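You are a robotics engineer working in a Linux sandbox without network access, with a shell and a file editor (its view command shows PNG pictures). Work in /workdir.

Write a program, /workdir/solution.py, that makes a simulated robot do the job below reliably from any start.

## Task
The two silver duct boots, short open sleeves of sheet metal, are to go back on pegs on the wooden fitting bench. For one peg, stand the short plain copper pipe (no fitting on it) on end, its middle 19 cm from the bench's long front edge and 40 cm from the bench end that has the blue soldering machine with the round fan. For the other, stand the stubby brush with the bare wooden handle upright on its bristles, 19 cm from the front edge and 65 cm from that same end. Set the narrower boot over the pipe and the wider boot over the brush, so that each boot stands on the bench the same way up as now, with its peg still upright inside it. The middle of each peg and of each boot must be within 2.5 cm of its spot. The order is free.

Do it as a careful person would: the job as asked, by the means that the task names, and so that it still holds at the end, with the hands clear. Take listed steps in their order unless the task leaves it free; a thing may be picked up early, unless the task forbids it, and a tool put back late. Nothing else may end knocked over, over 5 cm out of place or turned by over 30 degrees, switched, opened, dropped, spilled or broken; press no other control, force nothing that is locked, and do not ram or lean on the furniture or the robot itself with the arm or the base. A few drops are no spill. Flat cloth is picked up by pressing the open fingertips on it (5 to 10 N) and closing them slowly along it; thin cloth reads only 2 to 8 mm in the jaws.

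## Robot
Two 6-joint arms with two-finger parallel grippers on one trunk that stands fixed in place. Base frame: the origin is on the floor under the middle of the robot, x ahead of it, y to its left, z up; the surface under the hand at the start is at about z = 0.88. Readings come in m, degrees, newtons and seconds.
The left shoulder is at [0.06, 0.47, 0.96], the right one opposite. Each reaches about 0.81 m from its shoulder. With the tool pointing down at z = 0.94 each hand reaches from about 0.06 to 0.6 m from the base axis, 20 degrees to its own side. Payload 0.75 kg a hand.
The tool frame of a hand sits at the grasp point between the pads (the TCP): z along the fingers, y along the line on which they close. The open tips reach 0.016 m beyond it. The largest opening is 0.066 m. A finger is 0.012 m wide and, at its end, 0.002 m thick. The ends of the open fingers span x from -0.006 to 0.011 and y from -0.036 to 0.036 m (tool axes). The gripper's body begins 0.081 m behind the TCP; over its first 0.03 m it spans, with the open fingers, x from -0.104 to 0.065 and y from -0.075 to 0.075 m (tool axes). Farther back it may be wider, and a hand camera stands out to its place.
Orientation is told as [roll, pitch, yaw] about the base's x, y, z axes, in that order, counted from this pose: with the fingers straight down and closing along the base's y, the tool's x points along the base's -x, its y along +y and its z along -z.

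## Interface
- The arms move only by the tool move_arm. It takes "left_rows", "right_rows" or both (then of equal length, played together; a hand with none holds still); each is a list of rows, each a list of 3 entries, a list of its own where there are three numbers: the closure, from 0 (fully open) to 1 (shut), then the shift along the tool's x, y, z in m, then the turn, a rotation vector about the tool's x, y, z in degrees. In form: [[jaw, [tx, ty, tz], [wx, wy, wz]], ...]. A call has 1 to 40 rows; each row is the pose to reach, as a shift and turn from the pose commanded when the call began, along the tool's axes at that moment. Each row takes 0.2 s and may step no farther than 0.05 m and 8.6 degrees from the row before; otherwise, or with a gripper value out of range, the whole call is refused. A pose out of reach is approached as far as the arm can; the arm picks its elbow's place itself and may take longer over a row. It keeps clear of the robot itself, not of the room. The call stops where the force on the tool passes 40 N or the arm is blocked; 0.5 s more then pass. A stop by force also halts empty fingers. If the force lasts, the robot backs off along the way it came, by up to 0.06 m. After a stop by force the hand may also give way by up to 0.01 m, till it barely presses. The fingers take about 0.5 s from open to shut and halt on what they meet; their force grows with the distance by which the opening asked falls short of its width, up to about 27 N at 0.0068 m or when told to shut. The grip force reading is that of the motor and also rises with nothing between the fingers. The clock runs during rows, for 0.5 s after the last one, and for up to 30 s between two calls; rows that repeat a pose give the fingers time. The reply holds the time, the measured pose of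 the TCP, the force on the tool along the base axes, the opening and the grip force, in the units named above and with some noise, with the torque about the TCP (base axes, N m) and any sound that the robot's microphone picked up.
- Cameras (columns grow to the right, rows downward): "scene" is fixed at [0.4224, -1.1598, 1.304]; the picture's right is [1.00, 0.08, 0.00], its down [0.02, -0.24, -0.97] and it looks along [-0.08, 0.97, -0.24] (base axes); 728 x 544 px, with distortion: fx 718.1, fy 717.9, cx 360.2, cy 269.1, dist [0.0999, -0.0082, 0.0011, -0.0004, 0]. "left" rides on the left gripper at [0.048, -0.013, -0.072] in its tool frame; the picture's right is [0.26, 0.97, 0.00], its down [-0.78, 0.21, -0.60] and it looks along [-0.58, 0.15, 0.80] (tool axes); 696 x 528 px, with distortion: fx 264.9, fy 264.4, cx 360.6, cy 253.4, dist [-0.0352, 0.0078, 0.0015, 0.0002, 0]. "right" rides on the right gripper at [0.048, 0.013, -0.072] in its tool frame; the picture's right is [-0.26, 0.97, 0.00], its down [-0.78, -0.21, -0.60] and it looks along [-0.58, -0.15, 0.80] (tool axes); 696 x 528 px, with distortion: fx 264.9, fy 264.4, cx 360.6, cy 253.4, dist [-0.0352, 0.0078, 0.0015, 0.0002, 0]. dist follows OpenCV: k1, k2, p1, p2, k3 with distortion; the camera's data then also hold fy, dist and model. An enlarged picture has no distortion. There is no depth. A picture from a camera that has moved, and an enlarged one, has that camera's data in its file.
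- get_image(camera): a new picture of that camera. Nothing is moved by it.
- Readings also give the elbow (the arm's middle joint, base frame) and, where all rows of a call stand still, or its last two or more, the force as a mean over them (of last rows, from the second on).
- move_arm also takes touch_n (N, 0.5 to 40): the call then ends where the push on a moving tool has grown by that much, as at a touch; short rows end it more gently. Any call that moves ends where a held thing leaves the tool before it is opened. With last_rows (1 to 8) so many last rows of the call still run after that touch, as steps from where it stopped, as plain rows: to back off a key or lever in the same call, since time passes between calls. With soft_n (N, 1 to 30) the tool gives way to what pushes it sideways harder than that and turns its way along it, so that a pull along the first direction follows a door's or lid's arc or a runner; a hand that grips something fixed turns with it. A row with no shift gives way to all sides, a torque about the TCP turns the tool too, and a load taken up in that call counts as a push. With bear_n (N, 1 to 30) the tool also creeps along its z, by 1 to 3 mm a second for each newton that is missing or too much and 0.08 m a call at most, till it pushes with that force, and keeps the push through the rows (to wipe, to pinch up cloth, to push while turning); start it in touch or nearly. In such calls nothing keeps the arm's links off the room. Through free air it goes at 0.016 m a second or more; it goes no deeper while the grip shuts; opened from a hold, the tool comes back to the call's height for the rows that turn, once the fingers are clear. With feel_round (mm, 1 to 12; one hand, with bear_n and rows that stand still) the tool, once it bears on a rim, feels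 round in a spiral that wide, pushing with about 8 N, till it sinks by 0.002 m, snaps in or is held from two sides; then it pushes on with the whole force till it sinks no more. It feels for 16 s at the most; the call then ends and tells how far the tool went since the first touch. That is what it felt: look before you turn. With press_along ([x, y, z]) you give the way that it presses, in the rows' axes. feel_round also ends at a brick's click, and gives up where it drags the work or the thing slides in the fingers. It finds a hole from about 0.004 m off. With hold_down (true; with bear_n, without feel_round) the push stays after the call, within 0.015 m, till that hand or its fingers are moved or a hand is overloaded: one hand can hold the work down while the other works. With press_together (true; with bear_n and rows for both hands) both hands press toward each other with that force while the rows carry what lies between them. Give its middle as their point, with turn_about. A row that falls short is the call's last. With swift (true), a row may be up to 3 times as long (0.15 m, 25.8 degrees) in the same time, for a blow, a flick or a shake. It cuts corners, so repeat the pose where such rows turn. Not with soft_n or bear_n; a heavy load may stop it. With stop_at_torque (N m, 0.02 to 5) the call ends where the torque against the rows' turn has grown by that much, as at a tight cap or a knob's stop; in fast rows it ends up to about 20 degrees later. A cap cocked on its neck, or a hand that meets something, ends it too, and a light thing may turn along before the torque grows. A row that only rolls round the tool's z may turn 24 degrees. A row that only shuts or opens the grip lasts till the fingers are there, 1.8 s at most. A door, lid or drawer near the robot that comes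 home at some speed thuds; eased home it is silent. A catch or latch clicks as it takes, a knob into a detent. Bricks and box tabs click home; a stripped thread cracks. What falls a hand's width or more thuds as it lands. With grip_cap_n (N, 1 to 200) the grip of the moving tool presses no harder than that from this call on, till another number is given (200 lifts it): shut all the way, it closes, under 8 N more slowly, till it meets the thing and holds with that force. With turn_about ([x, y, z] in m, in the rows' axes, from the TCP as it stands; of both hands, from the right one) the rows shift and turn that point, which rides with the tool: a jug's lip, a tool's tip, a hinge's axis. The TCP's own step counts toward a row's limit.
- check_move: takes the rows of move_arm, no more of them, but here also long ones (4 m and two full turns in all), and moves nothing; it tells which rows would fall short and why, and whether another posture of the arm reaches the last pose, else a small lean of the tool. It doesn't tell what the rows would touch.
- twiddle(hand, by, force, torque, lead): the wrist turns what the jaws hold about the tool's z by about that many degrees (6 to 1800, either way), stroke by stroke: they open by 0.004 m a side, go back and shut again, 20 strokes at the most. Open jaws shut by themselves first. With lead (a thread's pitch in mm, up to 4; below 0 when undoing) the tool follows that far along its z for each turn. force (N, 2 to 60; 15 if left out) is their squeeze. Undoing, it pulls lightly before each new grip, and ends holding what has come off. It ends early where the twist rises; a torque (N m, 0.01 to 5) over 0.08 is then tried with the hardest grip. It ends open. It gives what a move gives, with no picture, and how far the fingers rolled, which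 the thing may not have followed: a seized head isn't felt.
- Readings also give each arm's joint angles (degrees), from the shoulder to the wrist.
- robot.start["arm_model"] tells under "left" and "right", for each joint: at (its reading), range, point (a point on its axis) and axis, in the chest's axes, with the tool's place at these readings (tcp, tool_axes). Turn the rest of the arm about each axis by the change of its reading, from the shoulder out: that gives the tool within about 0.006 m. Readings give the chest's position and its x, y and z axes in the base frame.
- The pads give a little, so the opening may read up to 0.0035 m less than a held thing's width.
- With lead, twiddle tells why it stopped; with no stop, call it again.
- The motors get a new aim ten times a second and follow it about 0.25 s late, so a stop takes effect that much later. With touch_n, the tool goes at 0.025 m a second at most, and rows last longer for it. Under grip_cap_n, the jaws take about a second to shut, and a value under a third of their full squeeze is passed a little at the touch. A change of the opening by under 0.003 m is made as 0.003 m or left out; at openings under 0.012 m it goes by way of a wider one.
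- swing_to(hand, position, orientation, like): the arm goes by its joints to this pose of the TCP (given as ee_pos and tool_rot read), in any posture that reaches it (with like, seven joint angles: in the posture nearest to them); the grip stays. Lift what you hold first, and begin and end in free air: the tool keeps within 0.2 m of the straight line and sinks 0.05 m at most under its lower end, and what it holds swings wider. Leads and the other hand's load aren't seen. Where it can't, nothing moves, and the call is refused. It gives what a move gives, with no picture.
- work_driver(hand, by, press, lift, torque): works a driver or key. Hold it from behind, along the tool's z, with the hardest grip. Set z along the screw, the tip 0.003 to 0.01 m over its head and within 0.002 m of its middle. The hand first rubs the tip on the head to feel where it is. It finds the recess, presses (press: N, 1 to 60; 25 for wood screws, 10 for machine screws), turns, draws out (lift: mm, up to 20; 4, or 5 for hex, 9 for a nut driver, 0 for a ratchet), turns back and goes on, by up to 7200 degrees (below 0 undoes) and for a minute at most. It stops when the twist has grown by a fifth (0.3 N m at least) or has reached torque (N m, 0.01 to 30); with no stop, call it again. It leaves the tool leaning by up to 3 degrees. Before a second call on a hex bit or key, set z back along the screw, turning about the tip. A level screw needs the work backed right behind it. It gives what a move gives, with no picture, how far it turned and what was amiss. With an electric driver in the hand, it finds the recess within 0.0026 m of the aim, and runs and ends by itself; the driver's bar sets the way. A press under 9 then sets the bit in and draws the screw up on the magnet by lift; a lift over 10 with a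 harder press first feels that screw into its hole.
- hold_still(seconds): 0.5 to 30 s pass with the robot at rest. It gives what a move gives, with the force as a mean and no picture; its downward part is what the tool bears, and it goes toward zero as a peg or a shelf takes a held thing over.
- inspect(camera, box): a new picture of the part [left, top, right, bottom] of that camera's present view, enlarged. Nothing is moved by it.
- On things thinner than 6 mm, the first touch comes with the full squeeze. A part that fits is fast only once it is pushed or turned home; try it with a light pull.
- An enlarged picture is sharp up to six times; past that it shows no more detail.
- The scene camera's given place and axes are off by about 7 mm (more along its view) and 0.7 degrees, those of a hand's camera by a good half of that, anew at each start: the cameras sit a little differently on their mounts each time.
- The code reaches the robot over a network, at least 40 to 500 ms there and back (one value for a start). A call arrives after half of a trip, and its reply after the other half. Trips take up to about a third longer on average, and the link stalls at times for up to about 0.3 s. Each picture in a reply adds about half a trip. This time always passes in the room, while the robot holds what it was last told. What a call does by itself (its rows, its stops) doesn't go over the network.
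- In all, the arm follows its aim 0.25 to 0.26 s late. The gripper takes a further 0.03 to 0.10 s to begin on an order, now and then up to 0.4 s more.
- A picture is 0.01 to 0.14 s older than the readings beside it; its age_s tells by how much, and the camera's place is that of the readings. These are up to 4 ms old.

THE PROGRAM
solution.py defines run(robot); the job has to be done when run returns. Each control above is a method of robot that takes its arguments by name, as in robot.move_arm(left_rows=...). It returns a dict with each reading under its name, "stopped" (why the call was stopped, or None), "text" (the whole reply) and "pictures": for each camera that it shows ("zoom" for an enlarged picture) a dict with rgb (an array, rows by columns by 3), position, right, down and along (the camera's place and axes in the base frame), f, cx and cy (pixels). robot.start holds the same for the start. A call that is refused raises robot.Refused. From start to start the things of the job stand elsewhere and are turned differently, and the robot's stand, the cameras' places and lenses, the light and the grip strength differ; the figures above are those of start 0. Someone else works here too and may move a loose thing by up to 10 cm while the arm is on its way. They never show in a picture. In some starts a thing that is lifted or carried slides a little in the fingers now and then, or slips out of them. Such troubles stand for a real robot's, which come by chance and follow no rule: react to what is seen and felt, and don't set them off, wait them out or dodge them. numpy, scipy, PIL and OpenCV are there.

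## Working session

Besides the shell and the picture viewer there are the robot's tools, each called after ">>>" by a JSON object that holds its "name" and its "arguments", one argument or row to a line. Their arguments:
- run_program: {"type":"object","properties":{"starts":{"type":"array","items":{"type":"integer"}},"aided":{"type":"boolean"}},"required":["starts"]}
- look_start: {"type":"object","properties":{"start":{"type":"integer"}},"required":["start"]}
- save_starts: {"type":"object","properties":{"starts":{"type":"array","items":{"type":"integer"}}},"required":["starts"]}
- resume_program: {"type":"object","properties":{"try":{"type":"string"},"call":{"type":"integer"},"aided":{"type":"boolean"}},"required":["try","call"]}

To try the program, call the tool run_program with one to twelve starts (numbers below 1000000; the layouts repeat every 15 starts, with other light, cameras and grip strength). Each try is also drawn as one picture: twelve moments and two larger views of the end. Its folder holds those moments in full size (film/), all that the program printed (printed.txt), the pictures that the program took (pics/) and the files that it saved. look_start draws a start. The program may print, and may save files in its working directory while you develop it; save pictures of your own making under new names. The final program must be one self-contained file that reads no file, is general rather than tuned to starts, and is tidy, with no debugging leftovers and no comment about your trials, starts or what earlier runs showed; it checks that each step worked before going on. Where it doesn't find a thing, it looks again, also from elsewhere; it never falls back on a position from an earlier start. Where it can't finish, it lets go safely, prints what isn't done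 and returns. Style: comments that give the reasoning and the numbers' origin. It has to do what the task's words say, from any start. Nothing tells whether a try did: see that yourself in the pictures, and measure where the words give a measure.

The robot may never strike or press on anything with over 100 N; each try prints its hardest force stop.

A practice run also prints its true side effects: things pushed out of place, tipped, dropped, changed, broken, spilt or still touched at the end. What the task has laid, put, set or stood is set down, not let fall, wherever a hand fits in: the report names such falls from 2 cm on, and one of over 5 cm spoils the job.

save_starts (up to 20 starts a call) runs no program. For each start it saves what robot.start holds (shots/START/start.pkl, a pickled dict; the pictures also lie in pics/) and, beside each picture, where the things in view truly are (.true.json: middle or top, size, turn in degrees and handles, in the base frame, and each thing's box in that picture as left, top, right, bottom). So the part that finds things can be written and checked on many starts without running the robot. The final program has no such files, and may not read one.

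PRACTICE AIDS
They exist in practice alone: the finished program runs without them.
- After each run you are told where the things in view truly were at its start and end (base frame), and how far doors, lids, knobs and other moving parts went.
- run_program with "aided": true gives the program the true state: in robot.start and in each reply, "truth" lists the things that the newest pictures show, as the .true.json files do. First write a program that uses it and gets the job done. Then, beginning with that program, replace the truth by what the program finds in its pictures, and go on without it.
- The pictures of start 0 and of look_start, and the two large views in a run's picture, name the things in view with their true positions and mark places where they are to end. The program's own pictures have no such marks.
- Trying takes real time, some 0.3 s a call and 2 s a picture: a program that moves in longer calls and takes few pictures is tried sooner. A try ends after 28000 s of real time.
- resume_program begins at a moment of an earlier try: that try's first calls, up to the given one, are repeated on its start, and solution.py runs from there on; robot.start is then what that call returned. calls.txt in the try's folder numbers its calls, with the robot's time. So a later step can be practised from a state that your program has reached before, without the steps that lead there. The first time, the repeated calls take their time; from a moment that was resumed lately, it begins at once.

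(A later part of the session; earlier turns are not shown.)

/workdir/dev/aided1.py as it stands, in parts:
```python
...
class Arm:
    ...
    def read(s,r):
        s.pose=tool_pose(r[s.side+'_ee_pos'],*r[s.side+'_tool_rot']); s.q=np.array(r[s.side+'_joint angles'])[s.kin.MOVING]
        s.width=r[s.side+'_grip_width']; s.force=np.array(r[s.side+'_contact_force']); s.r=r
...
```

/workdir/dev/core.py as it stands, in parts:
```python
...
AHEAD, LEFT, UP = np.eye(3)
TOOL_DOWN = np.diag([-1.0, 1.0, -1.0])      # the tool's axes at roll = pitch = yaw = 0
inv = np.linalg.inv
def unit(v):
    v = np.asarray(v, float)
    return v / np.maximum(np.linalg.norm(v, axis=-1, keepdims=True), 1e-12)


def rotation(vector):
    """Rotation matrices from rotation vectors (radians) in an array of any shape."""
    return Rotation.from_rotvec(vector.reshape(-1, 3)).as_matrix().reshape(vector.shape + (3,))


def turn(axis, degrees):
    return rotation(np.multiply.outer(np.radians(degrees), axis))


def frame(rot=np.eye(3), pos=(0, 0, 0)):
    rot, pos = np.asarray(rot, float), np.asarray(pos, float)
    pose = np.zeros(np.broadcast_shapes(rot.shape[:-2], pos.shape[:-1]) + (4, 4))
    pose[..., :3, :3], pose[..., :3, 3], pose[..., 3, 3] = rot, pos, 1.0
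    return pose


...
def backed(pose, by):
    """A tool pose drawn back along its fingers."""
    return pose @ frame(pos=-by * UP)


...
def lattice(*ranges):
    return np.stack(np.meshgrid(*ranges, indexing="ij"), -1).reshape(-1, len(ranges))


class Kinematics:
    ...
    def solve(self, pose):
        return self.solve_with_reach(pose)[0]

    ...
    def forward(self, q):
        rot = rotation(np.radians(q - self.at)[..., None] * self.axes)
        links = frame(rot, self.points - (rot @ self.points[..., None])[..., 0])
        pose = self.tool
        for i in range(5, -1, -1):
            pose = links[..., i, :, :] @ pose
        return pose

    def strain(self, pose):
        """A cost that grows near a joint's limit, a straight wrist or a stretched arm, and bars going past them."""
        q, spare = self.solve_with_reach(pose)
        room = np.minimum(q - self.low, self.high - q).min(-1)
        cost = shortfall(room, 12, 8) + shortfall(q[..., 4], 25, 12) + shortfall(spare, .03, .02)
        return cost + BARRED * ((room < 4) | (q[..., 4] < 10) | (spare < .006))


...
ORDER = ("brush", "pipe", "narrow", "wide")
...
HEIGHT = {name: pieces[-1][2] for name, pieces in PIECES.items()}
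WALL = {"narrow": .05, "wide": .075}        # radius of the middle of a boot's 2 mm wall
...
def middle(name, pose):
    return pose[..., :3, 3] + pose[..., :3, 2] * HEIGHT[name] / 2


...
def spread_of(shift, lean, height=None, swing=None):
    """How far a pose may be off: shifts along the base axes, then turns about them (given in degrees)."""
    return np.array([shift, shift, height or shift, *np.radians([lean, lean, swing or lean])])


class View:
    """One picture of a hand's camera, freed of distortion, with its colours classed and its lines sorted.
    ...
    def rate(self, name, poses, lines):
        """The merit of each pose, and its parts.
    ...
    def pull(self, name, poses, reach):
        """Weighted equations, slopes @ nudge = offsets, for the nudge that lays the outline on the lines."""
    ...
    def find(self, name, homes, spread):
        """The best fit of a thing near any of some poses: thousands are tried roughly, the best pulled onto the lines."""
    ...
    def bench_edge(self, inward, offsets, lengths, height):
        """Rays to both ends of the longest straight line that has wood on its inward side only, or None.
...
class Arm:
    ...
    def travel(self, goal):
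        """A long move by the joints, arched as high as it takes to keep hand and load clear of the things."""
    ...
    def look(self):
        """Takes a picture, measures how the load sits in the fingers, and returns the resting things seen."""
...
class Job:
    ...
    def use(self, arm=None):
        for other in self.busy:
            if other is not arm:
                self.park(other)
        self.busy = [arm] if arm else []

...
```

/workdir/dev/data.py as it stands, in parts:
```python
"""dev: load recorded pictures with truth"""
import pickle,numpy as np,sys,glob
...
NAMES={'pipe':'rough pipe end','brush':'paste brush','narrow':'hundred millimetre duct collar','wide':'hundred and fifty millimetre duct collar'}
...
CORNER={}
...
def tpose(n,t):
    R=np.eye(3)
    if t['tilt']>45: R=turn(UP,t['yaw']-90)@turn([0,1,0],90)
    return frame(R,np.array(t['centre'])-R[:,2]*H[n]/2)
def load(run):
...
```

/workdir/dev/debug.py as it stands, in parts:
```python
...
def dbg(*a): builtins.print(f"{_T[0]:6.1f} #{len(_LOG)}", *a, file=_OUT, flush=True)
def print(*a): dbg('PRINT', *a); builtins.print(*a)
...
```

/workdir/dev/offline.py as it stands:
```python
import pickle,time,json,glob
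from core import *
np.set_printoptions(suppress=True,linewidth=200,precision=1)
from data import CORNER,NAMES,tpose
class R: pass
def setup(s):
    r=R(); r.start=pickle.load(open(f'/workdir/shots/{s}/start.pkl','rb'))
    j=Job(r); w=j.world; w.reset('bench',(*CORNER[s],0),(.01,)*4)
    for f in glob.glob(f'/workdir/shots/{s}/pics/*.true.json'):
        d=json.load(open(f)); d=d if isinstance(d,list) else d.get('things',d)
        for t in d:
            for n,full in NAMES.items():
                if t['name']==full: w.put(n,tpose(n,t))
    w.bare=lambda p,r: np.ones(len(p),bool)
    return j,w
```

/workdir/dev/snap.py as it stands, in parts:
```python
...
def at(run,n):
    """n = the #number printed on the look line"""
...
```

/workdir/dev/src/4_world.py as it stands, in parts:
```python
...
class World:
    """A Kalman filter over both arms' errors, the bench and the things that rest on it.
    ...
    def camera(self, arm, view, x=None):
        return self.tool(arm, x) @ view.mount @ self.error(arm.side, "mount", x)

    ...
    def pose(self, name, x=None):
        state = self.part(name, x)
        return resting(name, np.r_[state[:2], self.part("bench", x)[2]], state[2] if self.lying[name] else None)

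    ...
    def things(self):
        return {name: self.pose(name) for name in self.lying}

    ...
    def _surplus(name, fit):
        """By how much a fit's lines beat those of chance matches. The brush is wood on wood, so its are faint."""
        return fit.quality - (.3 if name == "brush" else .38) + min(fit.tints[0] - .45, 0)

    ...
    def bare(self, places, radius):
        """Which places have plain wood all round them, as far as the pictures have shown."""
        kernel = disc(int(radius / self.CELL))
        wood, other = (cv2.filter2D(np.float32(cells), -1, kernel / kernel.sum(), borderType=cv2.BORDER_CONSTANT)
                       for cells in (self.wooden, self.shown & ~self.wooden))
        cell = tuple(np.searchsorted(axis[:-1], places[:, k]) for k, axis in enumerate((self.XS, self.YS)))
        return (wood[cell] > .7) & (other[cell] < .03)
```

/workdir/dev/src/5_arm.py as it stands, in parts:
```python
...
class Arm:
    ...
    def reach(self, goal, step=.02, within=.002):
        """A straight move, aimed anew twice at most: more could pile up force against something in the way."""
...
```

View /tmp/s.png

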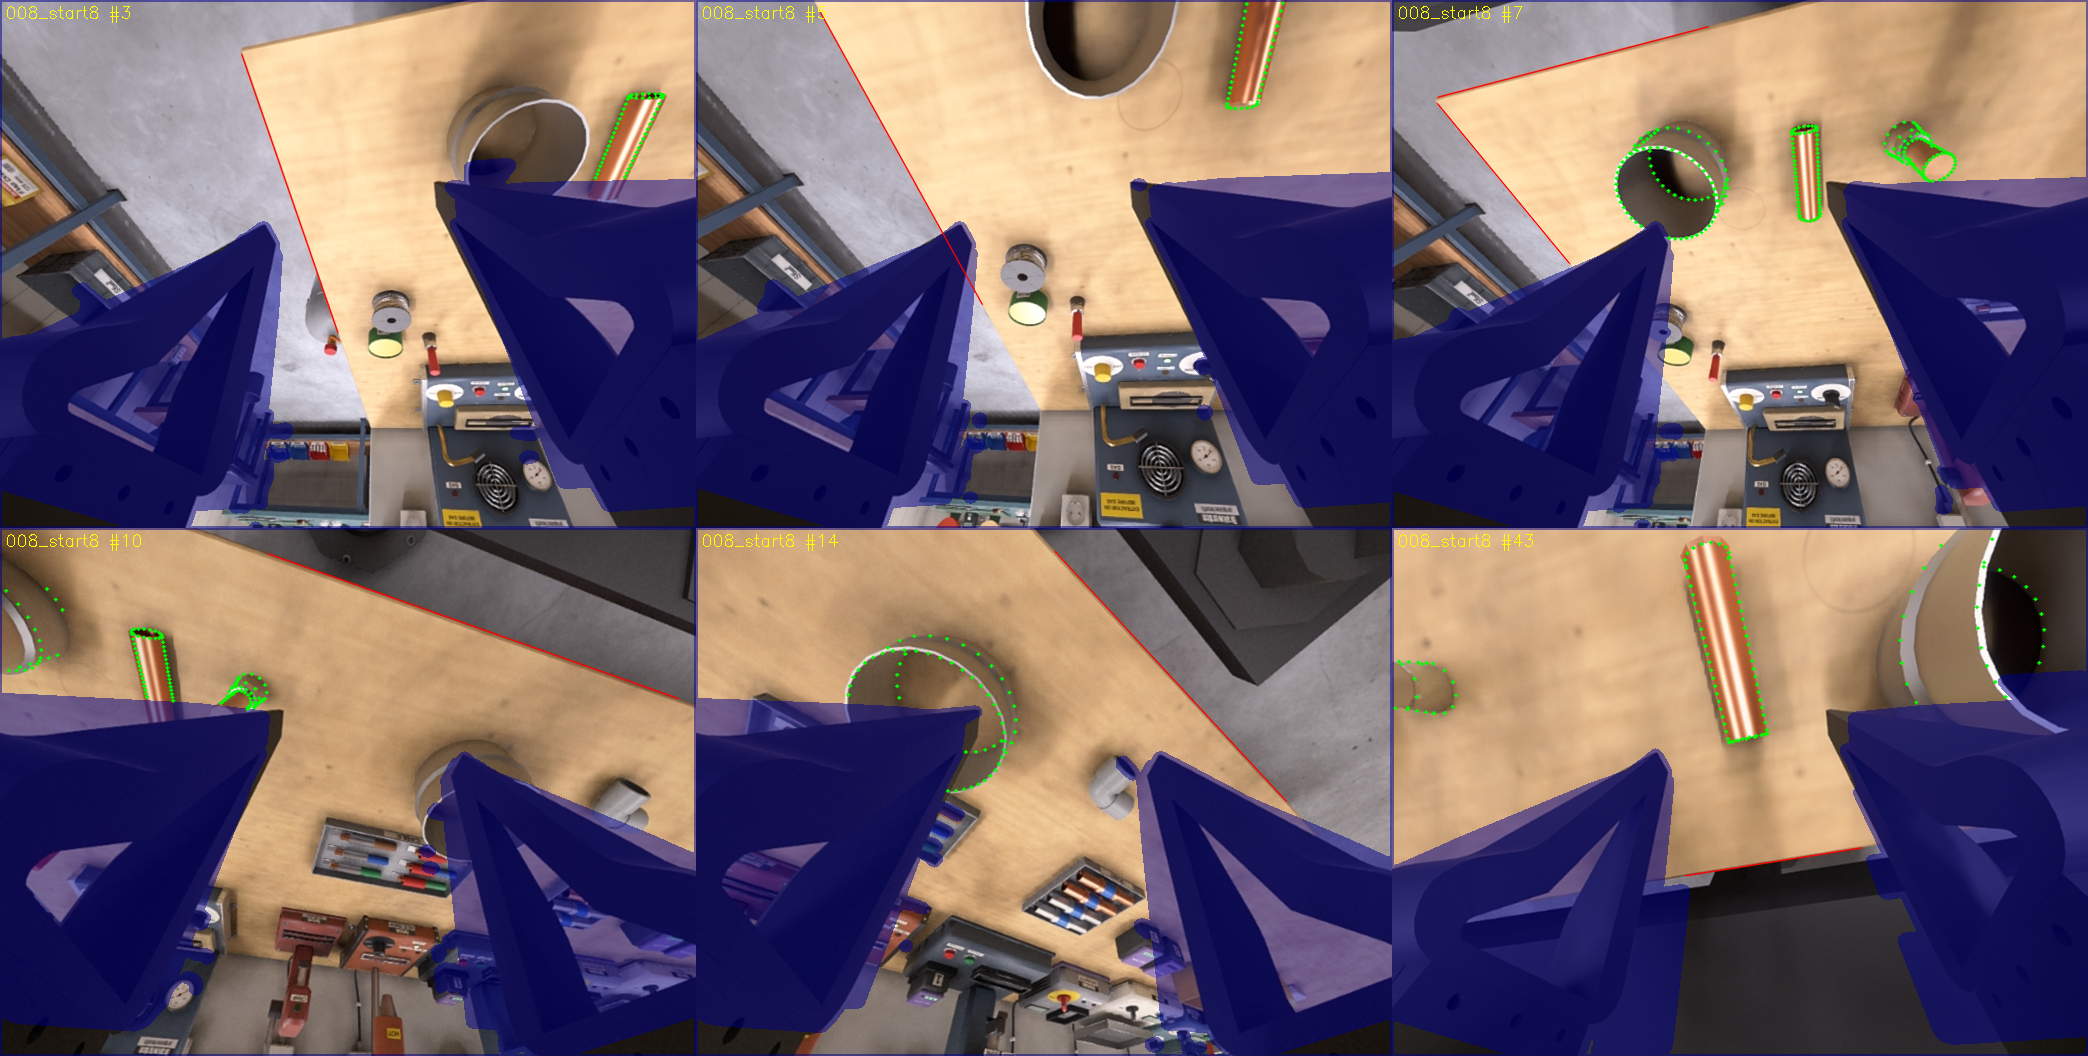

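```bash
cd /workdir/dev; cat > calib_tail.py <<'E'

def run(robot):
    job = Job(robot); w = job.world; R, L = job.arms
    views = [(R,.32,-.4,0,.26),(R,.43,-.3,0,.26),(R,.32,-.18,0,.26),(R,.37,-.52,0,.2),(R,.38,-.5,-60,.24),(R,.35,-.42,60,.24),(R,.35,-.3,110,.24),(R,.38,-.3,-50,.24),
             (R,.38,-.1,45,.22),(R,.38,-.2,0,.18),(R,.38,.02,40,.2),(L,.32,.1,0,.26),(L,.43,.2,0,.26),(L,.35,-.08,-45,.22),(L,.35,.12,-100,.24),(L,.37,.25,45,.24),(L,.4,.05,0,.18)]
    for a, x, y, yaw, d in views:
        lean = np.arange(0, 41, 5)
        sw = np.arange(-30, 31, 10)
        lean, sw = lattice(lean, sw).T
        tools = backed(frame(turn(UP, yaw + sw) @ turn(LEFT, -lean) @ TOOL_DOWN, (x, y, .88)), d)
        c = a.kinematics.strain(tools) + lean / 10 + np.abs(sw) / 15
        dbg('VIEW', a.side, x, y, yaw, d, 'cost', c.min().round(1), lean[c.argmin()], sw[c.argmin()])
        job.use(a); a.travel(tools[c.argmin()]); a.look()
E
cat core.py calib_tail.py debug.py > ../solution.py; python3 - <<'E'
from offline import *
j,w=setup(0); R,L=j.arms
views=eval(open('calib_tail.py').read().split('views = ')[1].split('\n    for')[0])
for a,x,y,yaw,d in views:
    lean,sw=lattice(np.arange(0,41,5),np.arange(-30,31,10)).T
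    tools = backed(frame(turn(UP, yaw + sw) @ turn(LEFT, -lean) @ TOOL_DOWN, (x, y, .88)), d)
    c = a.kinematics.strain(tools) + lean / 10 + np.abs(sw) / 15; k=c.argmin()
    print(a.side,x,y,yaw,d,c.min().round(1),lean[k],sw[k],a.kinematics.solve(tools[k]).round())
E
```

```text
right 0.32 -0.4 0 0.26 0.0 0 0 [ 15. -15.  91.   0. 104.  15.]
right 0.43 -0.3 0 0.26 0.0 0 0 [ 25.  13.  58.   0. 110.  25.]
right 0.32 -0.18 0 0.26 0.0 0 0 [ 48.   9.  63.   0. 108.  48.]
right 0.37 -0.52 0 0.2 0.0 0 0 [-9. -9. 96.  0. 93. -9.]
right 0.38 -0.5 -60 0.24 0.0 0 0 [ -5.  -6.  86.   0. 101.  55.]
right 0.35 -0.42 60 0.24 0.0 0 0 [ 10. -11.  91.   0. 100. -50.]
right 0.35 -0.3 110 0.24 0.0 0 0 [ 30.  -3.  83.   0. 101. -80.]
right 0.38 -0.3 -50 0.24 0.0 0 0 [ 28.   2.  76.   0. 102.  78.]
right 0.38 -0.1 45 0.22 0.5 5 0 [ 49.  21.  54.  -0. 100.   4.]
right 0.38 -0.2 0 0.18 0.0 0 0 [40. 12. 75.  0. 93. 40.]
right 0.38 0.02 40 0.2 1.5 15 0 [60. 29. 48. -5. 90. 20.]
left 0.32 0.1 0 0.26 0.5 5 0 [ 59.  19.  49.  -5. 110.  58.]
left 0.43 0.2 0 0.26 0.5 5 0 [ 39.  18.  51.  -3. 108.  38.]
left 0.35 -0.08 -45 0.22 2.0 20 0 [67. 29. 45. -7. 87. 21.]
left 0.35 0.12 -100 0.24 0.0 0 0 [ 50.  24.  45.   0. 111. -50.]
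left 0.37 0.25 45 0.24 0.0 0 0 [ 35.   5.  72.   0. 103.  80.]
left 0.4 0.05 0 0.18 1.1 10 0 [57. 32. 44. -8. 98. 55.]
```

>>> {"name": "run_program", "arguments": {
  "starts": [15,23,24,28,20,22,21,29,18,25],
  "aided": true
}}

```text
start 15: the program ran to its end; ended at 102 s after 37 calls; force stops 0; side effects: none; picture: runs/009_start15/film.png
truly, at the start (base frame, m): rough pipe end middle [0.405, -0.18, 0.893], turned 90.0 degrees; fitting bench top [0.38, 0.7, 0.88], turned 90.0 degrees; paste brush middle [0.338, -0.098, 0.922], turned 1.0 degrees; hundred millimetre duct collar middle [0.489, -0.27, 0.925], turned 87.0 degrees; hundred and fifty millimetre duct collar middle [0.417, 0.247, 0.925], turned 121.0 degrees; lugged cable middle [0.605, 0.138, 0.891], turned -90.0 degrees; lugged cable middle [0.65, 0.138, 0.891], turned -90.0 degrees; sleeved cable middle [0.605, 0.282, 0.891], turned -90.0 degrees; cable tray middle [0.65, 0.21, 0.89], turned -90.0 degrees; lugged cable middle [0.695, 0.138, 0.891], turned -90.0 degrees
truly, at the end (base frame, m): rough pipe end middle [0.405, -0.18, 0.893], turned 90.0 degrees; fitting bench top [0.38, 0.7, 0.88], turned 90.0 degrees; paste brush middle [0.338, -0.098, 0.922], turned 1.0 degrees; hundred millimetre duct collar middle [0.489, -0.27, 0.925], turned 87.0 degrees; hundred and fifty millimetre duct collar middle [0.417, 0.247, 0.925], turned 121.0 degrees; lugged cable middle [0.605, 0.138, 0.891], turned -90.0 degrees; lugged cable middle [0.65, 0.138, 0.891], turned -90.0 degrees; cable tray middle [0.65, 0.21, 0.89], turned -90.0 degrees; sleeved cable middle [0.605, 0.282, 0.891], turned -90.0 degrees; lugged cable middle [0.695, 0.138, 0.891], turned -90.0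 degrees; sleeved cable middle [0.65, 0.282, 0.891], turned -90.0 degrees; sleeved cable middle [0.695, 0.282, 0.891], turned -90.0 degrees; solder reel middle [0.65, -0.46, 0.9], turned 90.0 degrees

start 23: the program ran to its end; ended at 102 s after 37 calls; force stops 0; side effects: none; picture: runs/009_start23/film.png
truly, at the start (base frame, m): rough pipe end middle [0.405, -0.13, 0.893], turned 90.0 degrees; fitting bench top [0.38, 0.75, 0.88], turned 90.0 degrees; paste brush middle [0.385, -0.021, 0.922], turned -149.0 degrees; hundred millimetre duct collar middle [0.371, -0.271, 0.925], turned 49.0 degrees; hundred and fifty millimetre duct collar middle [0.44, 0.296, 0.925], turned -76.0 degrees; lugged cable middle [0.605, 0.188, 0.891], turned -90.0 degrees; lugged cable middle [0.65, 0.188, 0.891], turned -90.0 degrees; sleeved cable middle [0.605, 0.332, 0.891], turned -90.0 degrees; cable tray middle [0.65, 0.26, 0.89], turned -90.0 degrees; forty millimetre plastic elbow middle [0.4, 0.53, 0.902], turned 90.0 degrees; sleeved cable middle [0.65, 0.332, 0.891], turned -90.0 degrees; lugged cable middle [0.695, 0.188, 0.891], turned -90.0 degrees
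truly, at the end (base frame, m): rough pipe end middle [0.405, -0.13, 0.893], turned 90.0 degrees; fitting bench top [0.38, 0.75, 0.88], turned 90.0 degrees; paste brush middle [0.385, -0.021, 0.922], turned -149.0 degrees; hundred millimetre duct collar middle [0.371, -0.271, 0.925], turned 49.0 degrees; hundred and fifty millimetre duct collar middle [0.44, 0.296, 0.925], turned -76.0 degrees; lugged cable middle [0.605, 0.188, 0.891], turned -90.0 degrees; lugged cable middle [0.65, 0.188, 0.891], turned -90.0 degrees; cable tray middle [0.65, 0.26, 0.89], turned -90.0 degrees; lugged cable middle [0.695, 0.188, 0.891], turned -90.0 degrees; sleeved cable middle [0.605, 0.332, 0.891], turned -90.0 degrees; sleeved cable middle [0.65, 0.332, 0.891], turned -90.0 degrees; solder reel middle [0.65, -0.41, 0.9], turned 90.0 degrees

start 24: the program ran to its end; ended at 109 s after 37 calls; force stops 0; side effects: none; picture: runs/009_start24/film.png
truly, at the start (base frame, m): rough pipe end middle [0.405, -0.23, 0.893], turned 90.0 degrees; fitting bench top [0.38, 0.65, 0.88], turned 90.0 degrees; paste brush middle [0.357, -0.174, 0.922], turned 55.0 degrees; hundred millimetre duct collar middle [0.42, -0.332, 0.925], turned 126.0 degrees; hundred and fifty millimetre duct collar middle [0.389, 0.219, 0.925], turned -135.0 degrees; lugged cable middle [0.605, 0.088, 0.891], turned -90.0 degrees; lugged cable middle [0.65, 0.088, 0.891], turned -90.0 degrees; sleeved cable middle [0.605, 0.232, 0.891], turned -90.0 degrees; cable tray middle [0.65, 0.16, 0.89], turned -90.0 degrees; forty millimetre plastic elbow middle [0.4, 0.43, 0.902], turned 90.0 degrees; sleeved cable middle [0.65, 0.232, 0.891], turned -90.0 degrees; lugged cable middle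 [0.695, 0.088, 0.891], turned -90.0 degrees
truly, at the end (base frame, m): rough pipe end middle [0.405, -0.23, 0.893], turned 90.0 degrees; paste brush middle [0.357, -0.174, 0.922], turned 55.0 degrees; hundred millimetre duct collar middle [0.42, -0.332, 0.925], turned 126.0 degrees; hundred and fifty millimetre duct collar middle [0.389, 0.219, 0.925], turned -135.0 degrees; lugged cable middle [0.605, 0.088, 0.891], turned -90.0 degrees; lugged cable middle [0.65, 0.088, 0.891], turned -90.0 degrees; sleeved cable middle [0.605, 0.232, 0.891], turned -90.0 degrees; cable tray middle [0.65, 0.16, 0.89], turned -90.0 degrees; lugged cable middle [0.695, 0.088, 0.891], turned -90.0 degrees; sleeved cable middle [0.65, 0.232, 0.891], turned -90.0 degrees; forty millimetre plastic elbow middle [0.4, 0.43, 0.902], turned 90.0 degrees; sleeved cable middle [0.695, 0.232, 0.891], turned -90.0 degrees

start 28: the program ran to its end; ended at 104 s after 36 calls; force stops 0; side effects: none; picture: runs/009_start28/film.png
truly, at the start (base frame, m): rough pipe end middle [0.405, -0.18, 0.893], turned 90.0 degrees; fitting bench top [0.38, 0.7, 0.88], turned 90.0 degrees; paste brush middle [0.359, -0.063, 0.922], turned 85.0 degrees; hundred millimetre duct collar middle [0.438, -0.375, 0.925], turned -22.0 degrees; hundred and fifty millimetre duct collar middle [0.351, 0.301, 0.925], turned 127.0 degrees; lugged cable middle [0.605, 0.138, 0.891], turned -90.0 degrees; sleeved cable middle [0.605, 0.282, 0.891], turned -90.0 degrees; lugged cable middle [0.65, 0.138, 0.891], turned -90.0 degrees; forty millimetre plastic elbow middle [0.4, 0.48, 0.902], turned 90.0 degrees
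truly, at the end (base frame, m): rough pipe end middle [0.405, -0.18, 0.893], turned 90.0 degrees; fitting bench top [0.38, 0.7, 0.88], turned 90.0 degrees; paste brush middle [0.359, -0.063, 0.922], turned 85.0 degrees; hundred millimetre duct collar middle [0.438, -0.375, 0.925], turned -22.0 degrees; hundred and fifty millimetre duct collar middle [0.351, 0.301, 0.925], turned 127.0 degrees; lugged cable middle [0.605, 0.138, 0.891], turned -90.0 degrees; lugged cable middle [0.65, 0.138, 0.891], turned -90.0 degrees; cable tray middle [0.65, 0.21, 0.89], turned -90.0 degrees; sleeved cable middle [0.605, 0.282, 0.891], turned -90.0 degrees; lugged cable middle [0.695, 0.138, 0.891], turned -90.0 degrees; sleeved cable middle [0.65, 0.282, 0.891], turned -90.0 degrees; solder reel middle [0.65, -0.46, 0.9], turned 90.0 degrees; sleeved cable middle [0.695, 0.282, 0.891], turned -90.0 degrees

start 20: the program ran to its end; ended at 101 s after 37 calls; force stops 0; side effects: none; picture: runs/009_start20/film.png
truly, at the start (base frame, m): rough pipe end middle [0.405, -0.18, 0.893], turned 90.0 degrees; fitting bench top [0.38, 0.7, 0.88], turned 90.0 degrees; paste brush middle [0.389, -0.13, 0.922], turned 8.0 degrees; hundred millimetre duct collar middle [0.365, -0.366, 0.925], turned 26.0 degrees; hundred and fifty millimetre duct collar middle [0.387, 0.255, 0.925], turned 178.0 degrees; lugged cable middle [0.605, 0.138, 0.891], turned -90.0 degrees; solder reel middle [0.65, -0.46, 0.9], turned 90.0 degrees; lugged cable middle [0.65, 0.138, 0.891], turned -90.0 degrees; sleeved cable middle [0.605, 0.282, 0.891], turned -90.0 degrees; cable tray middle [0.65, 0.21, 0.89], turned -90.0 degrees; forty millimetre plastic elbow middle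 [0.4, 0.48, 0.902], turned 90.0 degrees
truly, at the end (base frame, m): rough pipe end middle [0.405, -0.18, 0.893], turned 90.0 degrees; paste brush middle [0.389, -0.13, 0.922], turned 8.0 degrees; hundred millimetre duct collar middle [0.365, -0.366, 0.925], turned 26.0 degrees; hundred and fifty millimetre duct collar middle [0.387, 0.255, 0.925], turned 178.0 degrees; lugged cable middle [0.605, 0.138, 0.891], turned -90.0 degrees; lugged cable middle [0.65, 0.138, 0.891], turned -90.0 degrees; cable tray middle [0.65, 0.21, 0.89], turned -90.0 degrees; sleeved cable middle [0.605, 0.282, 0.891], turned -90.0 degrees; lugged cable middle [0.695, 0.138, 0.891], turned -90.0 degrees; sleeved cable middle [0.65, 0.282, 0.891], turned -90.0 degrees; solder reel middle [0.65, -0.46, 0.9], turned 90.0 degrees; sleeved cable middle [0.695, 0.282, 0.891], turned -90.0 degrees

start 22: the program ran to its end; ended at 107 s after 37 calls; force stops 0; side effects: none; picture: runs/009_start22/film.png
truly, at the start (base frame, m): rough pipe end middle [0.355, -0.23, 0.893], turned 90.0 degrees; paste brush middle [0.303, -0.065, 0.922], turned -51.0 degrees; hundred millimetre duct collar middle [0.345, -0.434, 0.925], turned 53.0 degrees; hundred and fifty millimetre duct collar middle [0.262, 0.211, 0.925], turned -1.0 degrees; solder reel middle [0.6, -0.51, 0.9], turned 90.0 degrees; lugged cable middle [0.555, 0.088, 0.891], turned -90.0 degrees; flux brush middle [0.71, -0.44, 0.92], turned 90.0 degrees; lugged cable middle [0.6, 0.088, 0.891], turned -90.0 degrees; open flux tin middle [0.7, -0.53, 0.895], turned 90.0 degrees; sleeved cable middle [0.555, 0.232, 0.891], turned -90.0 degrees; cable tray middle [0.6, 0.16, 0.89], turned -90.0 degrees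; lugged cable middle [0.645, 0.088, 0.891], turned -90.0 degrees; sleeved cable middle [0.6, 0.232, 0.891], turned -90.0 degrees; forty millimetre plastic elbow middle [0.35, 0.43, 0.902], turned 90.0 degrees; sleeved cable middle [0.645, 0.232, 0.891], turned -90.0 degrees; spark button middle [0.86, -0.335, 0.927], slid to -0.0 (shut 0.0, open 0.004)
truly, at the end (base frame, m): rough pipe end middle [0.355, -0.23, 0.893], turned 90.0 degrees; paste brush middle [0.303, -0.065, 0.922], turned -51.0 degrees; hundred millimetre duct collar middle [0.345, -0.434, 0.925], turned 53.0 degrees; hundred and fifty millimetre duct collar middle [0.262, 0.211, 0.925], turned -1.0 degrees; lugged cable middle [0.555, 0.088, 0.891], turned -90.0 degrees; lugged cable middle [0.6, 0.088, 0.891], turned -90.0 degrees; cable tray middle [0.6, 0.16, 0.89], turned -90.0 degrees; sleeved cable middle [0.555, 0.232, 0.891], turned -90.0 degrees; lugged cable middle [0.645, 0.088, 0.891], turned -90.0 degrees; sleeved cable middle [0.6, 0.232, 0.891], turned -90.0 degrees; sleeved cable middle [0.645, 0.232, 0.891], turned -90.0 degrees; solder reel middle [0.6, -0.51, 0.9], turned 90.0 degrees; forty millimetre plastic elbow middle [0.35, 0.43, 0.902], turned 90.0 degrees
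truly, parts that move: spark button slides from 0 (shut) to 4 (open) mm: -0 at the start, -0 to -0 on the way, -0 at the end

start 21: the program ran to its end; ended at 102 s after 36 calls; force stops 0; side effects: none; picture: runs/009_start21/film.png
truly, at the start (base frame, m): rough pipe end middle [0.355, -0.13, 0.893], turned 90.0 degrees; fitting bench top [0.33, 0.75, 0.88], turned 90.0 degrees; paste brush middle [0.291, -0.053, 0.922], turned 74.0 degrees; hundred millimetre duct collar middle [0.256, -0.253, 0.925], turned -16.0 degrees; hundred and fifty millimetre duct collar middle [0.352, 0.266, 0.925], turned 123.0 degrees; lugged cable middle [0.555, 0.188, 0.891], turned -90.0 degrees; lugged cable middle [0.6, 0.188, 0.891], turned -90.0 degrees; sleeved cable middle [0.555, 0.332, 0.891], turned -90.0 degrees; cable tray middle [0.6, 0.26, 0.89], turned -90.0 degrees; lugged cable middle [0.645, 0.188, 0.891], turned -90.0 degrees; sleeved cable middle [0.6, 0.332, 0.891], turned -90.0 degrees; solder reel middle [0.6, -0.41, 0.9], turned 90.0 degrees; sleeved cable middle [0.645, 0.332, 0.891], turned -90.0 degrees; forty millimetre plastic elbow middle [0.35, 0.53, 0.902], turned 90.0 degrees
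truly, at the end (base frame, m): rough pipe end middle [0.355, -0.13, 0.893], turned 90.0 degrees; fitting bench top [0.33, 0.75, 0.88], turned 90.0 degrees; paste brush middle [0.291, -0.053, 0.922], turned 74.0 degrees; hundred millimetre duct collar middle [0.256, -0.253, 0.925], turned -16.0 degrees; hundred and fifty millimetre duct collar middle [0.352, 0.266, 0.925], turned 123.0 degrees; lugged cable middle [0.555, 0.188, 0.891], turned -90.0 degrees; lugged cable middle [0.6, 0.188, 0.891], turned -90.0 degrees; lugged cable middle [0.645, 0.188, 0.891], turned -90.0 degrees; cable tray middle [0.6, 0.26, 0.89], turned -90.0 degrees; sleeved cable middle [0.555, 0.332, 0.891], turned -90.0 degrees; solder reel middle [0.6, -0.41, 0.9], turned 90.0 degrees; sleeved cable middle [0.6, 0.332, 0.891], turned -90.0 degrees; sleeved cable middle [0.645, 0.332, 0.891], turned -90.0 degrees

start 29: the program ran to its end; ended at 105 s after 36 calls; force stops 0; side effects: none; picture: runs/009_start29/film.png
truly, at the start (base frame, m): rough pipe end middle [0.355, -0.18, 0.893], turned 90.0 degrees; fitting bench top [0.33, 0.7, 0.88], turned 90.0 degrees; paste brush middle [0.293, -0.05, 0.922], turned -156.0 degrees; hundred millimetre duct collar middle [0.405, -0.312, 0.925], turned -61.0 degrees; hundred and fifty millimetre duct collar middle [0.334, 0.282, 0.925], turned 124.0 degrees; lugged cable middle [0.555, 0.138, 0.891], turned -90.0 degrees; lugged cable middle [0.6, 0.138, 0.891], turned -90.0 degrees; sleeved cable middle [0.555, 0.282, 0.891], turned -90.0 degrees; cable tray middle [0.6, 0.21, 0.89], turned -90.0 degrees; lugged cable middle [0.645, 0.138, 0.891], turned -90.0 degrees; sleeved cable middle [0.6, 0.282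, 0.891], turned -90.0 degrees; forty millimetre plastic elbow middle [0.35, 0.48, 0.902], turned 90.0 degrees
truly, at the end (base frame, m): rough pipe end middle [0.355, -0.18, 0.893], turned 90.0 degrees; fitting bench top [0.33, 0.7, 0.88], turned 90.0 degrees; paste brush middle [0.293, -0.05, 0.922], turned -156.0 degrees; hundred millimetre duct collar middle [0.405, -0.312, 0.925], turned -61.0 degrees; hundred and fifty millimetre duct collar middle [0.334, 0.282, 0.925], turned 124.0 degrees; lugged cable middle [0.555, 0.138, 0.891], turned -90.0 degrees; lugged cable middle [0.6, 0.138, 0.891], turned -90.0 degrees; cable tray middle [0.6, 0.21, 0.89], turned -90.0 degrees; lugged cable middle [0.645, 0.138, 0.891], turned -90.0 degrees; sleeved cable middle [0.555, 0.282, 0.891], turned -90.0 degrees; sleeved cable middle [0.6, 0.282, 0.891], turned -90.0 degrees; sleeved cable middle [0.645, 0.282, 0.891], turned -90.0 degrees; solder reel middle [0.6, -0.46, 0.9], turned 90.0 degrees

start 18: the program ran to its end; ended at 110 s after 37 calls; force stops 0; side effects: none; picture: runs/009_start18/film.png
truly, at the start (base frame, m): rough pipe end middle [0.405, -0.18, 0.893], turned 90.0 degrees; fitting bench top [0.38, 0.7, 0.88], turned 90.0 degrees; paste brush middle [0.382, -0.116, 0.922], turned -106.0 degrees; hundred millimetre duct collar middle [0.489, -0.385, 0.925], turned -141.0 degrees; hundred and fifty millimetre duct collar middle [0.38, 0.194, 0.925], turned 8.0 degrees; lugged cable middle [0.605, 0.138, 0.891], turned -90.0 degrees; solder reel middle [0.65, -0.46, 0.9], turned 90.0 degrees; lugged cable middle [0.65, 0.138, 0.891], turned -90.0 degrees; sleeved cable middle [0.605, 0.282, 0.891], turned -90.0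 degrees; cable tray middle [0.65, 0.21, 0.89], turned -90.0 degrees; forty millimetre plastic elbow middle [0.4, 0.48, 0.902], turned 90.0 degrees
truly, at the end (base frame, m): rough pipe end middle [0.405, -0.18, 0.893], turned 90.0 degrees; fitting bench top [0.38, 0.7, 0.88], turned 90.0 degrees; paste brush middle [0.382, -0.116, 0.922], turned -106.0 degrees; hundred millimetre duct collar middle [0.489, -0.385, 0.925], turned -141.0 degrees; hundred and fifty millimetre duct collar middle [0.38, 0.194, 0.925], turned 8.0 degrees; lugged cable middle [0.605, 0.138, 0.891], turned -90.0 degrees; lugged cable middle [0.65, 0.138, 0.891], turned -90.0 degrees; cable tray middle [0.65, 0.21, 0.89], turned -90.0 degrees; sleeved cable middle [0.605, 0.282, 0.891], turned -90.0 degrees; lugged cable middle [0.695, 0.138, 0.891], turned -90.0 degrees; sleeved cable middle [0.65, 0.282, 0.891], turned -90.0 degrees; sleeved cable middle [0.695, 0.282, 0.891], turned -90.0 degrees; solder reel middle [0.65, -0.46, 0.9], turned 90.0 degrees

start 25: the program ran to its end; ended at 113 s after 37 calls; force stops 0; side effects: none; picture: runs/009_start25/film.png
truly, at the start (base frame, m): rough pipe end middle [0.355, -0.18, 0.893], turned 90.0 degrees; paste brush middle [0.324, -0.039, 0.922], turned 63.0 degrees; hundred millimetre duct collar middle [0.286, -0.323, 0.925], turned 87.0 degrees; hundred and fifty millimetre duct collar middle [0.31, 0.21, 0.925], turned 121.0 degrees; lugged cable middle [0.555, 0.138, 0.891], turned -90.0 degrees; lugged cable middle [0.6, 0.138, 0.891], turned -90.0 degrees; sleeved cable middle [0.555, 0.282, 0.891], turned -90.0 degrees; cable tray middle [0.6, 0.21, 0.89], turned -90.0 degrees; lugged cable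 middle [0.645, 0.138, 0.891], turned -90.0 degrees; sleeved cable middle [0.6, 0.282, 0.891], turned -90.0 degrees; forty millimetre plastic elbow middle [0.35, 0.48, 0.902], turned 90.0 degrees; sleeved cable middle [0.645, 0.282, 0.891], turned -90.0 degrees
truly, at the end (base frame, m): rough pipe end middle [0.355, -0.18, 0.893], turned 90.0 degrees; paste brush middle [0.324, -0.039, 0.922], turned 63.0 degrees; hundred millimetre duct collar middle [0.286, -0.323, 0.925], turned 87.0 degrees; hundred and fifty millimetre duct collar middle [0.31, 0.21, 0.925], turned 121.0 degrees; lugged cable middle [0.555, 0.138, 0.891], turned -90.0 degrees; lugged cable middle [0.6, 0.138, 0.891], turned -90.0 degrees; cable tray middle [0.6, 0.21, 0.89], turned -90.0 degrees; lugged cable middle [0.645, 0.138, 0.891], turned -90.0 degrees; sleeved cable middle [0.555, 0.282, 0.891], turned -90.0 degrees; sleeved cable middle [0.6, 0.282, 0.891], turned -90.0 degrees; solder reel middle [0.6, -0.46, 0.9], turned 90.0 degrees; sleeved cable middle [0.645, 0.282, 0.891], turned -90.0 degrees
```

```bash
cd /workdir/dev
cat > ds.py <<'E'
from snap import *
from data import CORNER,tpose
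import sys
def truth_of(start,LOG):
    tr={}
    for r in [start]+[e[2] for e in LOG]:
        for t in r.get('truth',[]):
            for n,f in NAMES.items():
                if t['name']==f: tr[n]=tpose(n,t)
    return tr
out={}
for d in sorted(glob.glob('/workdir/runs/009_*')):
    run=d.split('/')[-1]; s=int(run.split('start')[1]); start,LOG,SNAP=load(run); ks=sorted(SNAP)
    j,wf,a,rep=at(run,ks[-1]+1); a.look(); looks=[]
    for k in ks:
        j,w,a,rep=at(run,k+1); w.x,w.lying=wf.x.copy(),dict(wf.lying); w.x[w.slot[(a.side,'play')]]=0
        v=View(rep['pictures'][a.side],a.reading,a.opening); v.pose=w.camera(a,v); v.things=w.things; th=[]; ed=[]
        for n,P in w.things.items():
            far=np.linalg.norm(middle(n,P)-v.pose[:3,3]); sh=v.rate(n,P[None],v.lines)[2][0]; en=.25 if n in WALL else .45
            if sh<en or far>.55: continue
            fit=v.find(n,P,spread_of(.005+.02*far,3))
            if w._surplus(n,fit)>0 and fit.share>.8*en:
                sl,of=v.pull(n,fit.pose[None],2); q,r=np.linalg.qr(sl[0]*.4); th.append((n,fit.pose,r,q.T@of[0]*.4,fit.share,fit.quality))
        grids=((np.arange(.05,.45,.003),np.arange(-.8,.8,.005)),(np.arange(-.9,-.3,.003),np.arange(.1,.7,.004)))
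        for e,inw in enumerate((AHEAD,LEFT)):
            rays=v.bench_edge(inw,*grids[e],w.level)
            if rays is not None: ed.append((e,rays))
        looks.append(dict(side=a.side,q=a.q,mount=v.mount,pose=v.pose,things=th,edges=ed,f=v.f[0]))
    out[s]=dict(looks=looks,truth=truth_of(start,LOG),corner=CORNER[s%15],kin={a.side:a.kinematics for a in j.arms},lying=dict(wf.lying))
    print(s,' '.join(''.join(t[0][0] for t in l['things'])+''.join('FE'[e] for e,_ in l['edges']) or '-' for l in looks),flush=True)
pickle.dump(out,open('ds.pkl','wb'))
E
python3 ds.py
```

```text
15 pnFE pnE pnbFE E E pnFE pnbF nFE pnbF pnb pb pbwF w pnbF pnbFE wF pw
18 npbFE npbE pbFE E nE npbFE npbF nFE pbF pb pbwF pbwF w npbF bwF wF pbw
20 npbFE npbE npbFE nE E npbFE npbF npFE pbF npb pbwF pbwF w pbF pFE wF bw
21 pnE E pnbE E E nE pnbF nFE pb pnE - pbwF w pnb pnbFE wF w
22 npE npE npbFE nE nFE npFE pbF npFE pb np w bw - pbF pbwFE wF w
23 pnE pnE pnbFE nE E pnFE pnbF nFE pnbF pnbE pbwF pbwF bw pbF pnbFE wF pbw
24 npbFE npE npbFE nE FE npbFE npbF npFE npbF npb wF pbwF w nbF pbwFE wF w
25 npE E npbFE E E nE npbF nFE pb np w pbwF w npbF pbwF wF w
28 npbFE npE pbFE nE nE npFE npbF nFE pbF npb pbF pbwF w npbF pbFE w pbw
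29 npE nE npbFE nE E nFE npbF nFE npb np - pbw w npbF npbFE wF w
```

```bash
cd /workdir/dev; cat > pnp.py <<'E'
from snap import *
D=pickle.load(open('ds.pkl','rb'))
def tres(l,t,cam,P,scale=1):
    n,F,r,wanted=t[:4]; sight=np.r_[middle(n,F)-l['pose'][:3,3],0,0,0]
    doubt=np.diag(spread_of(.001,1)**2)+.015**2*np.outer(sight,sight); weigh=inv(np.linalg.cholesky(np.eye(6)+r@doubt@r.T))
    pose=l['pose']@inv(cam)@P
    if n=='pipe' and pose[:3,2]@F[:3,2]<0: pose=pose@frame(turn(AHEAD,180),UP*HEIGHT[n])
    d=middle(n,pose)-middle(n,F)
    return weigh@(r@np.r_[d,np.cross(F[:3,2],pose[:3,2])]-wanted),d@sight[:3]/(sight@sight)
def eres(l,e,cam,corner):
    k,rays=e; plane=unit(np.cross(np.eye(3)[1-k],corner-cam[:3,3])); return rays@cam[:3,:3].T@plane*l['f']
def eoff(l,e,cam,corner):
    k,rays=e; d=rays@cam[:3,:3].T; p=cam[:3,3]+d*((.88-cam[2,3])/d[:,2:]); return (p-corner)[:,k]*1000,p[:,1-k]
def err(x): return frame(rotation(x[3:]),x[:3])
if __name__=='__main__':
    dep={n:[] for n in ORDER}; eo={0:[],1:[]}
    for s,d in D.items():
        # truth pinned; joints + mount + play free
        for side in ('right','left'):
            L=[l for l in d['looks'] if l['side']==side and (l['things'] or l['edges'])]; K=d['kin'][side]
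            def cam(x,i,l): return K.forward(l['q']+x[:6]*World.JOINT_ERRORS)@err(x[12+6*i:18+6*i]*World.PLAY)@l['mount']@err(x[6:12]*World.MOUNT_ERRORS)
            def f(x):
                o=[x]
                for i,l in enumerate(L):
                    c=cam(x,i,l); o+=[tres(l,t,c,d['truth'][t[0]])[0] for t in l['things']]+[eres(l,e,c,d['corner']) for e in l['edges'] if e[0]==1 or c[0,3]>d['corner'][0]]
                return np.concatenate(o)
            r=least_squares(f,np.zeros(12+6*len(L)),loss='soft_l1',f_scale=2,max_nfev=8); x=r.x
            print(s,side[0],f'chi {2*r.cost:.0f}/{len(r.fun)-len(x)} J',(x[:6]*World.JOINT_ERRORS).round(1),'M',(x[6:12]*World.MOUNT_ERRORS*[1e3,1e3,1e3,57,57,57]).round(1),'play',np.sqrt((x[12:].reshape(-1,6)**2).mean(0)).round(1))
            for i,l in enumerate(L):
                c=cam(x,i,l)
                for t in l['things']: dep[t[0]].append(tres(l,t,c,d['truth'][t[0]])[1]*100)
                for e in l['edges']: eo[e[0]].append([*eoff(l,e,c,d['corner'])[0],(c[:3,3]-d['corner'])[e[0]]*1000])
    for n,v in dep.items(): print(n,'true/fit depth %',np.percentile(v,[10,50,90]))
    for k,v in eo.items():
        v=np.array(v)
        for lo,hi in ((-999,0),(0,30),(30,80),(80,200),(200,999)):
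            m=(v[:,2]>lo)&(v[:,2]<=hi)
            if m.any(): print('FE'[k],lo,hi,m.sum(),'ends',np.percentile(v[m,0],[10,50,90]),np.percentile(v[m,1],[10,50,90]))
E
time python3 pnp.py
```

```text
15 r chi 25/152 J [ 0.  -0.   0.1 -0.   0.  -0. ] M [-2.2 -2.   0.5  0.1  0.1  0.1] play [0.2 0.2 0.2 0.2 0.1 0.1]Traceback (most recent call last):
  File "/workdir/dev/pnp.py", line 27, in <module>
    r=least_squares(f,np.zeros(12+6*len(L)),loss='soft_l1',f_scale=2,max_nfev=8); x=r.x
    return func(*args, **kwargs)
    result = trf(vector_fun.fun, vector_fun.jac, x0, f0, J0, lb, ub, ftol, xtol,
                 gtol, max_nfev, x_scale, loss_function, tr_solver,
                 tr_options.copy(), verbose, callback=callback_wrapped)
    return trf_no_bounds(
        fun, jac, x0, f0, J0, ftol, xtol, gtol, max_nfev, x_scale,
        loss_function, tr_solver, tr_options, verbose, callback=callback)
    cost_new = loss_function(f_new, cost_only=True)
    loss(z, rho, cost_only=cost_only)
    ~~~~^^^^^^^^^^^^^^^^^^^^^^^^^^^^^
    rho[0] = 2 * (t**0.5 - 1)
    ~~~^^^
ValueError: could not broadcast input array from shape (134,) into shape (132,)

real	0m1.768s
user	0m2.575s
sys	0m0.057s
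```

```bash
cd /workdir/dev; sed -i "s/ if e\[0\]==1 or c\[0,3\]>d\['corner'\]\[0\]\]/ if e[0]==1 or l['pose'][0,3]>d['corner'][0]]/" pnp.py; time python3 pnp.py
```

```text
15 r chi 25/152 J [ 0.  -0.   0.1 -0.   0.  -0. ] M [-2.2 -2.   0.5  0.1  0.1  0.1] play [0.2 0.2 0.2 0.2 0.1 0.1]
15 l chi 19/86 J [-1.4  0.5  0.2  2.1  0.9  1.7] M [-0.1  4.2  4.1  0.1 -0.  -0. ] play [0.2 0.3 0.2 0.2 0.2 0.2]
18 r chi 40/166 J [ 1.8 -0.1 -0.2 -2.9 -0.9  1.8] M [ 1.3 -3.4 -0.1 -0.  -0.1 -0. ] play [0.5 0.5 0.3 0.4 0.3 0.1]
18 l chi 24/84 J [-1.2  0.2  0.2  2.6  1.   0.4] M [ 1.2  4.3  4.3 -0.1  0.   0. ] play [0.2 0.2 0.3 0.2 0.2 0.2]
20 r chi 42/184 J [-0.1  0.7 -0.7 -0.5  1.5 -3.2] M [ 3.6  3.2 -5.8  0.1 -0.  -0.1] play [0.3 0.4 0.2 0.4 0.3 0.1]
20 l chi 18/68 J [-0.1  0.4 -0.1 -0.5  0.6  1.4] M [-1.8  3.7  0.4  0.   0.1  0.1] play [0.3 0.2 0.3 0.2 0.2 0.1]
21 r chi 29/104 J [ 0.5  0.7 -0.6 -1.8  1.4 -4.6] M [ 1.6  4.5 -3.1 -0.1 -0.1 -0.1] play [0.2 0.3 0.2 0.4 0.2 0.2]
21 l chi 40/80 J [-0.3 -0.   0.3  0.9 -0.1  1.2] M [ 1.  -1.2  0.6  0.2 -0.  -0. ] play [0.1 0.3 0.3 0.2 0.1 0.6]
22 r chi 46/144 J [ 1.3  0.  -0.5 -2.4 -0.1 -3.4] M [-1.3 -3.2 -5.3 -0.   0.1  0. ] play [0.3 0.4 0.5 0.2 0.2 0.1]
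22 l chi 17/62 J [ 1.2  0.2 -0.3 -3.  -0.2  0.2] M [ 2.1  2.2 -2.2 -0.1  0.3  0.2] play [0.2 0.3 0.2 0.3 0.1 0.3]
23 r chi 43/166 J [ 1.9  0.3 -0.6 -4.6 -0.2 -5.4] M [-2.   2.7 -0.2 -0.3 -0.3 -0.3] play [0.4 0.2 0.3 0.2 0.2 0.2]
23 l chi 22/90 J [-0.9 -0.4  0.   3.4  0.3  2. ] M [-1.3 -1.9 -0.7 -0.  -0.1 -0.1] play [0.4 0.3 0.2 0.2 0.3 0.2]
24 r chi 36/174 J [ 1.3  0.3 -0.1 -2.5 -0.  -2.1] M [ 2.9  1.6  1.5 -0.1 -0.1 -0.1] play [0.4 0.4 0.3 0.3 0.1 0.2]
24 l chi 38/72 J [-0.6 -0.3  0.1  2.1 -0.1  3.2] M [ 4.1 -1.6  0.4  0.1  0.  -0.1] play [0.3 0.3 0.3 0.5 0.2 0.1]
25 r chi 32/110 J [-1.7 -0.1 -0.3  4.7  0.6  2.2] M [-1.5  0.2 -3.3  0.   0.1  0.1] play [0.3 0.3 0.2 0.3 0.2 0.2]
25 l chi 22/80 J [-0.1  0.3 -0.  -0.7  0.7  1.9] M [ 5.   3.4  0.3 -0.2  0.4  0.2] play [0.2 0.4 0.3 0.4 0.2 0.1]
28 r chi 46/160 J [-0.2 -0.4 -0.3  2.3 -0.3 -0.7] M [-2.2  1.7  0.7 -0.5  0.1  0.1] play [0.7 0.6 0.5 0.4 0.4 0.3]
28 l chi 15/84 J [-0.2  0.6  0.2 -0.2  0.3  1.3] M [-2.6  0.8  2.  -0.   0.1  0. ] play [0.2 0.2 0.3 0.2 0.1 0.2]
29 r chi 37/124 J [ 0.4 -0.   0.1 -0.4 -0.7  3.1] M [-2.8 -6.3 -0.7  0.4 -0.   0. ] play [0.3 0.3 0.3 0.2 0.2 0.1]
29 l chi 18/80 J [-0.2 -0.3 -0.   1.1 -0.6  2.2] M [ 0.6  0.3  1.6 -0.1  0.  -0. ] play [0.2 0.3 0.5 0.2 0.2 0.2]
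brush true/fit depth % [-3.27 -2.38 -1.31]
pipe true/fit depth % [-2.82  0.29  1.1 ]
narrow true/fit depth % [-2.18 -1.68 -0.51]
wide true/fit depth % [-1.44 -0.88 -0.35]
F -999 0 11 ends [-1.9  -1.32 -0.3 ] [-1.82 -1.11 -0.2 ]
F 0 30 18 ends [-0.37 -0.06  0.23] [-0.48 -0.15  0.18]
F 30 80 19 ends [-0.51 -0.08  0.37] [-0.43  0.08  0.42]
F 80 200 43 ends [-0.33  0.12  0.46] [-0.31  0.19  1.28]
E 0 30 2 ends [-0.24 -0.11  0.01] [-0.6  -0.42 -0.23]
E 30 80 8 ends [-0.4   0.13  0.66] [-0.57 -0.01  0.47]
E 80 200 28 ends [-0.24  0.08  0.51] [-0.37  0.27  0.82]
E 200 999 42 ends [-1.97  0.03  0.73] [-0.5   0.45  1.51]
real	0m18.896s
user	0m29.544s
sys	0m0.056s
```

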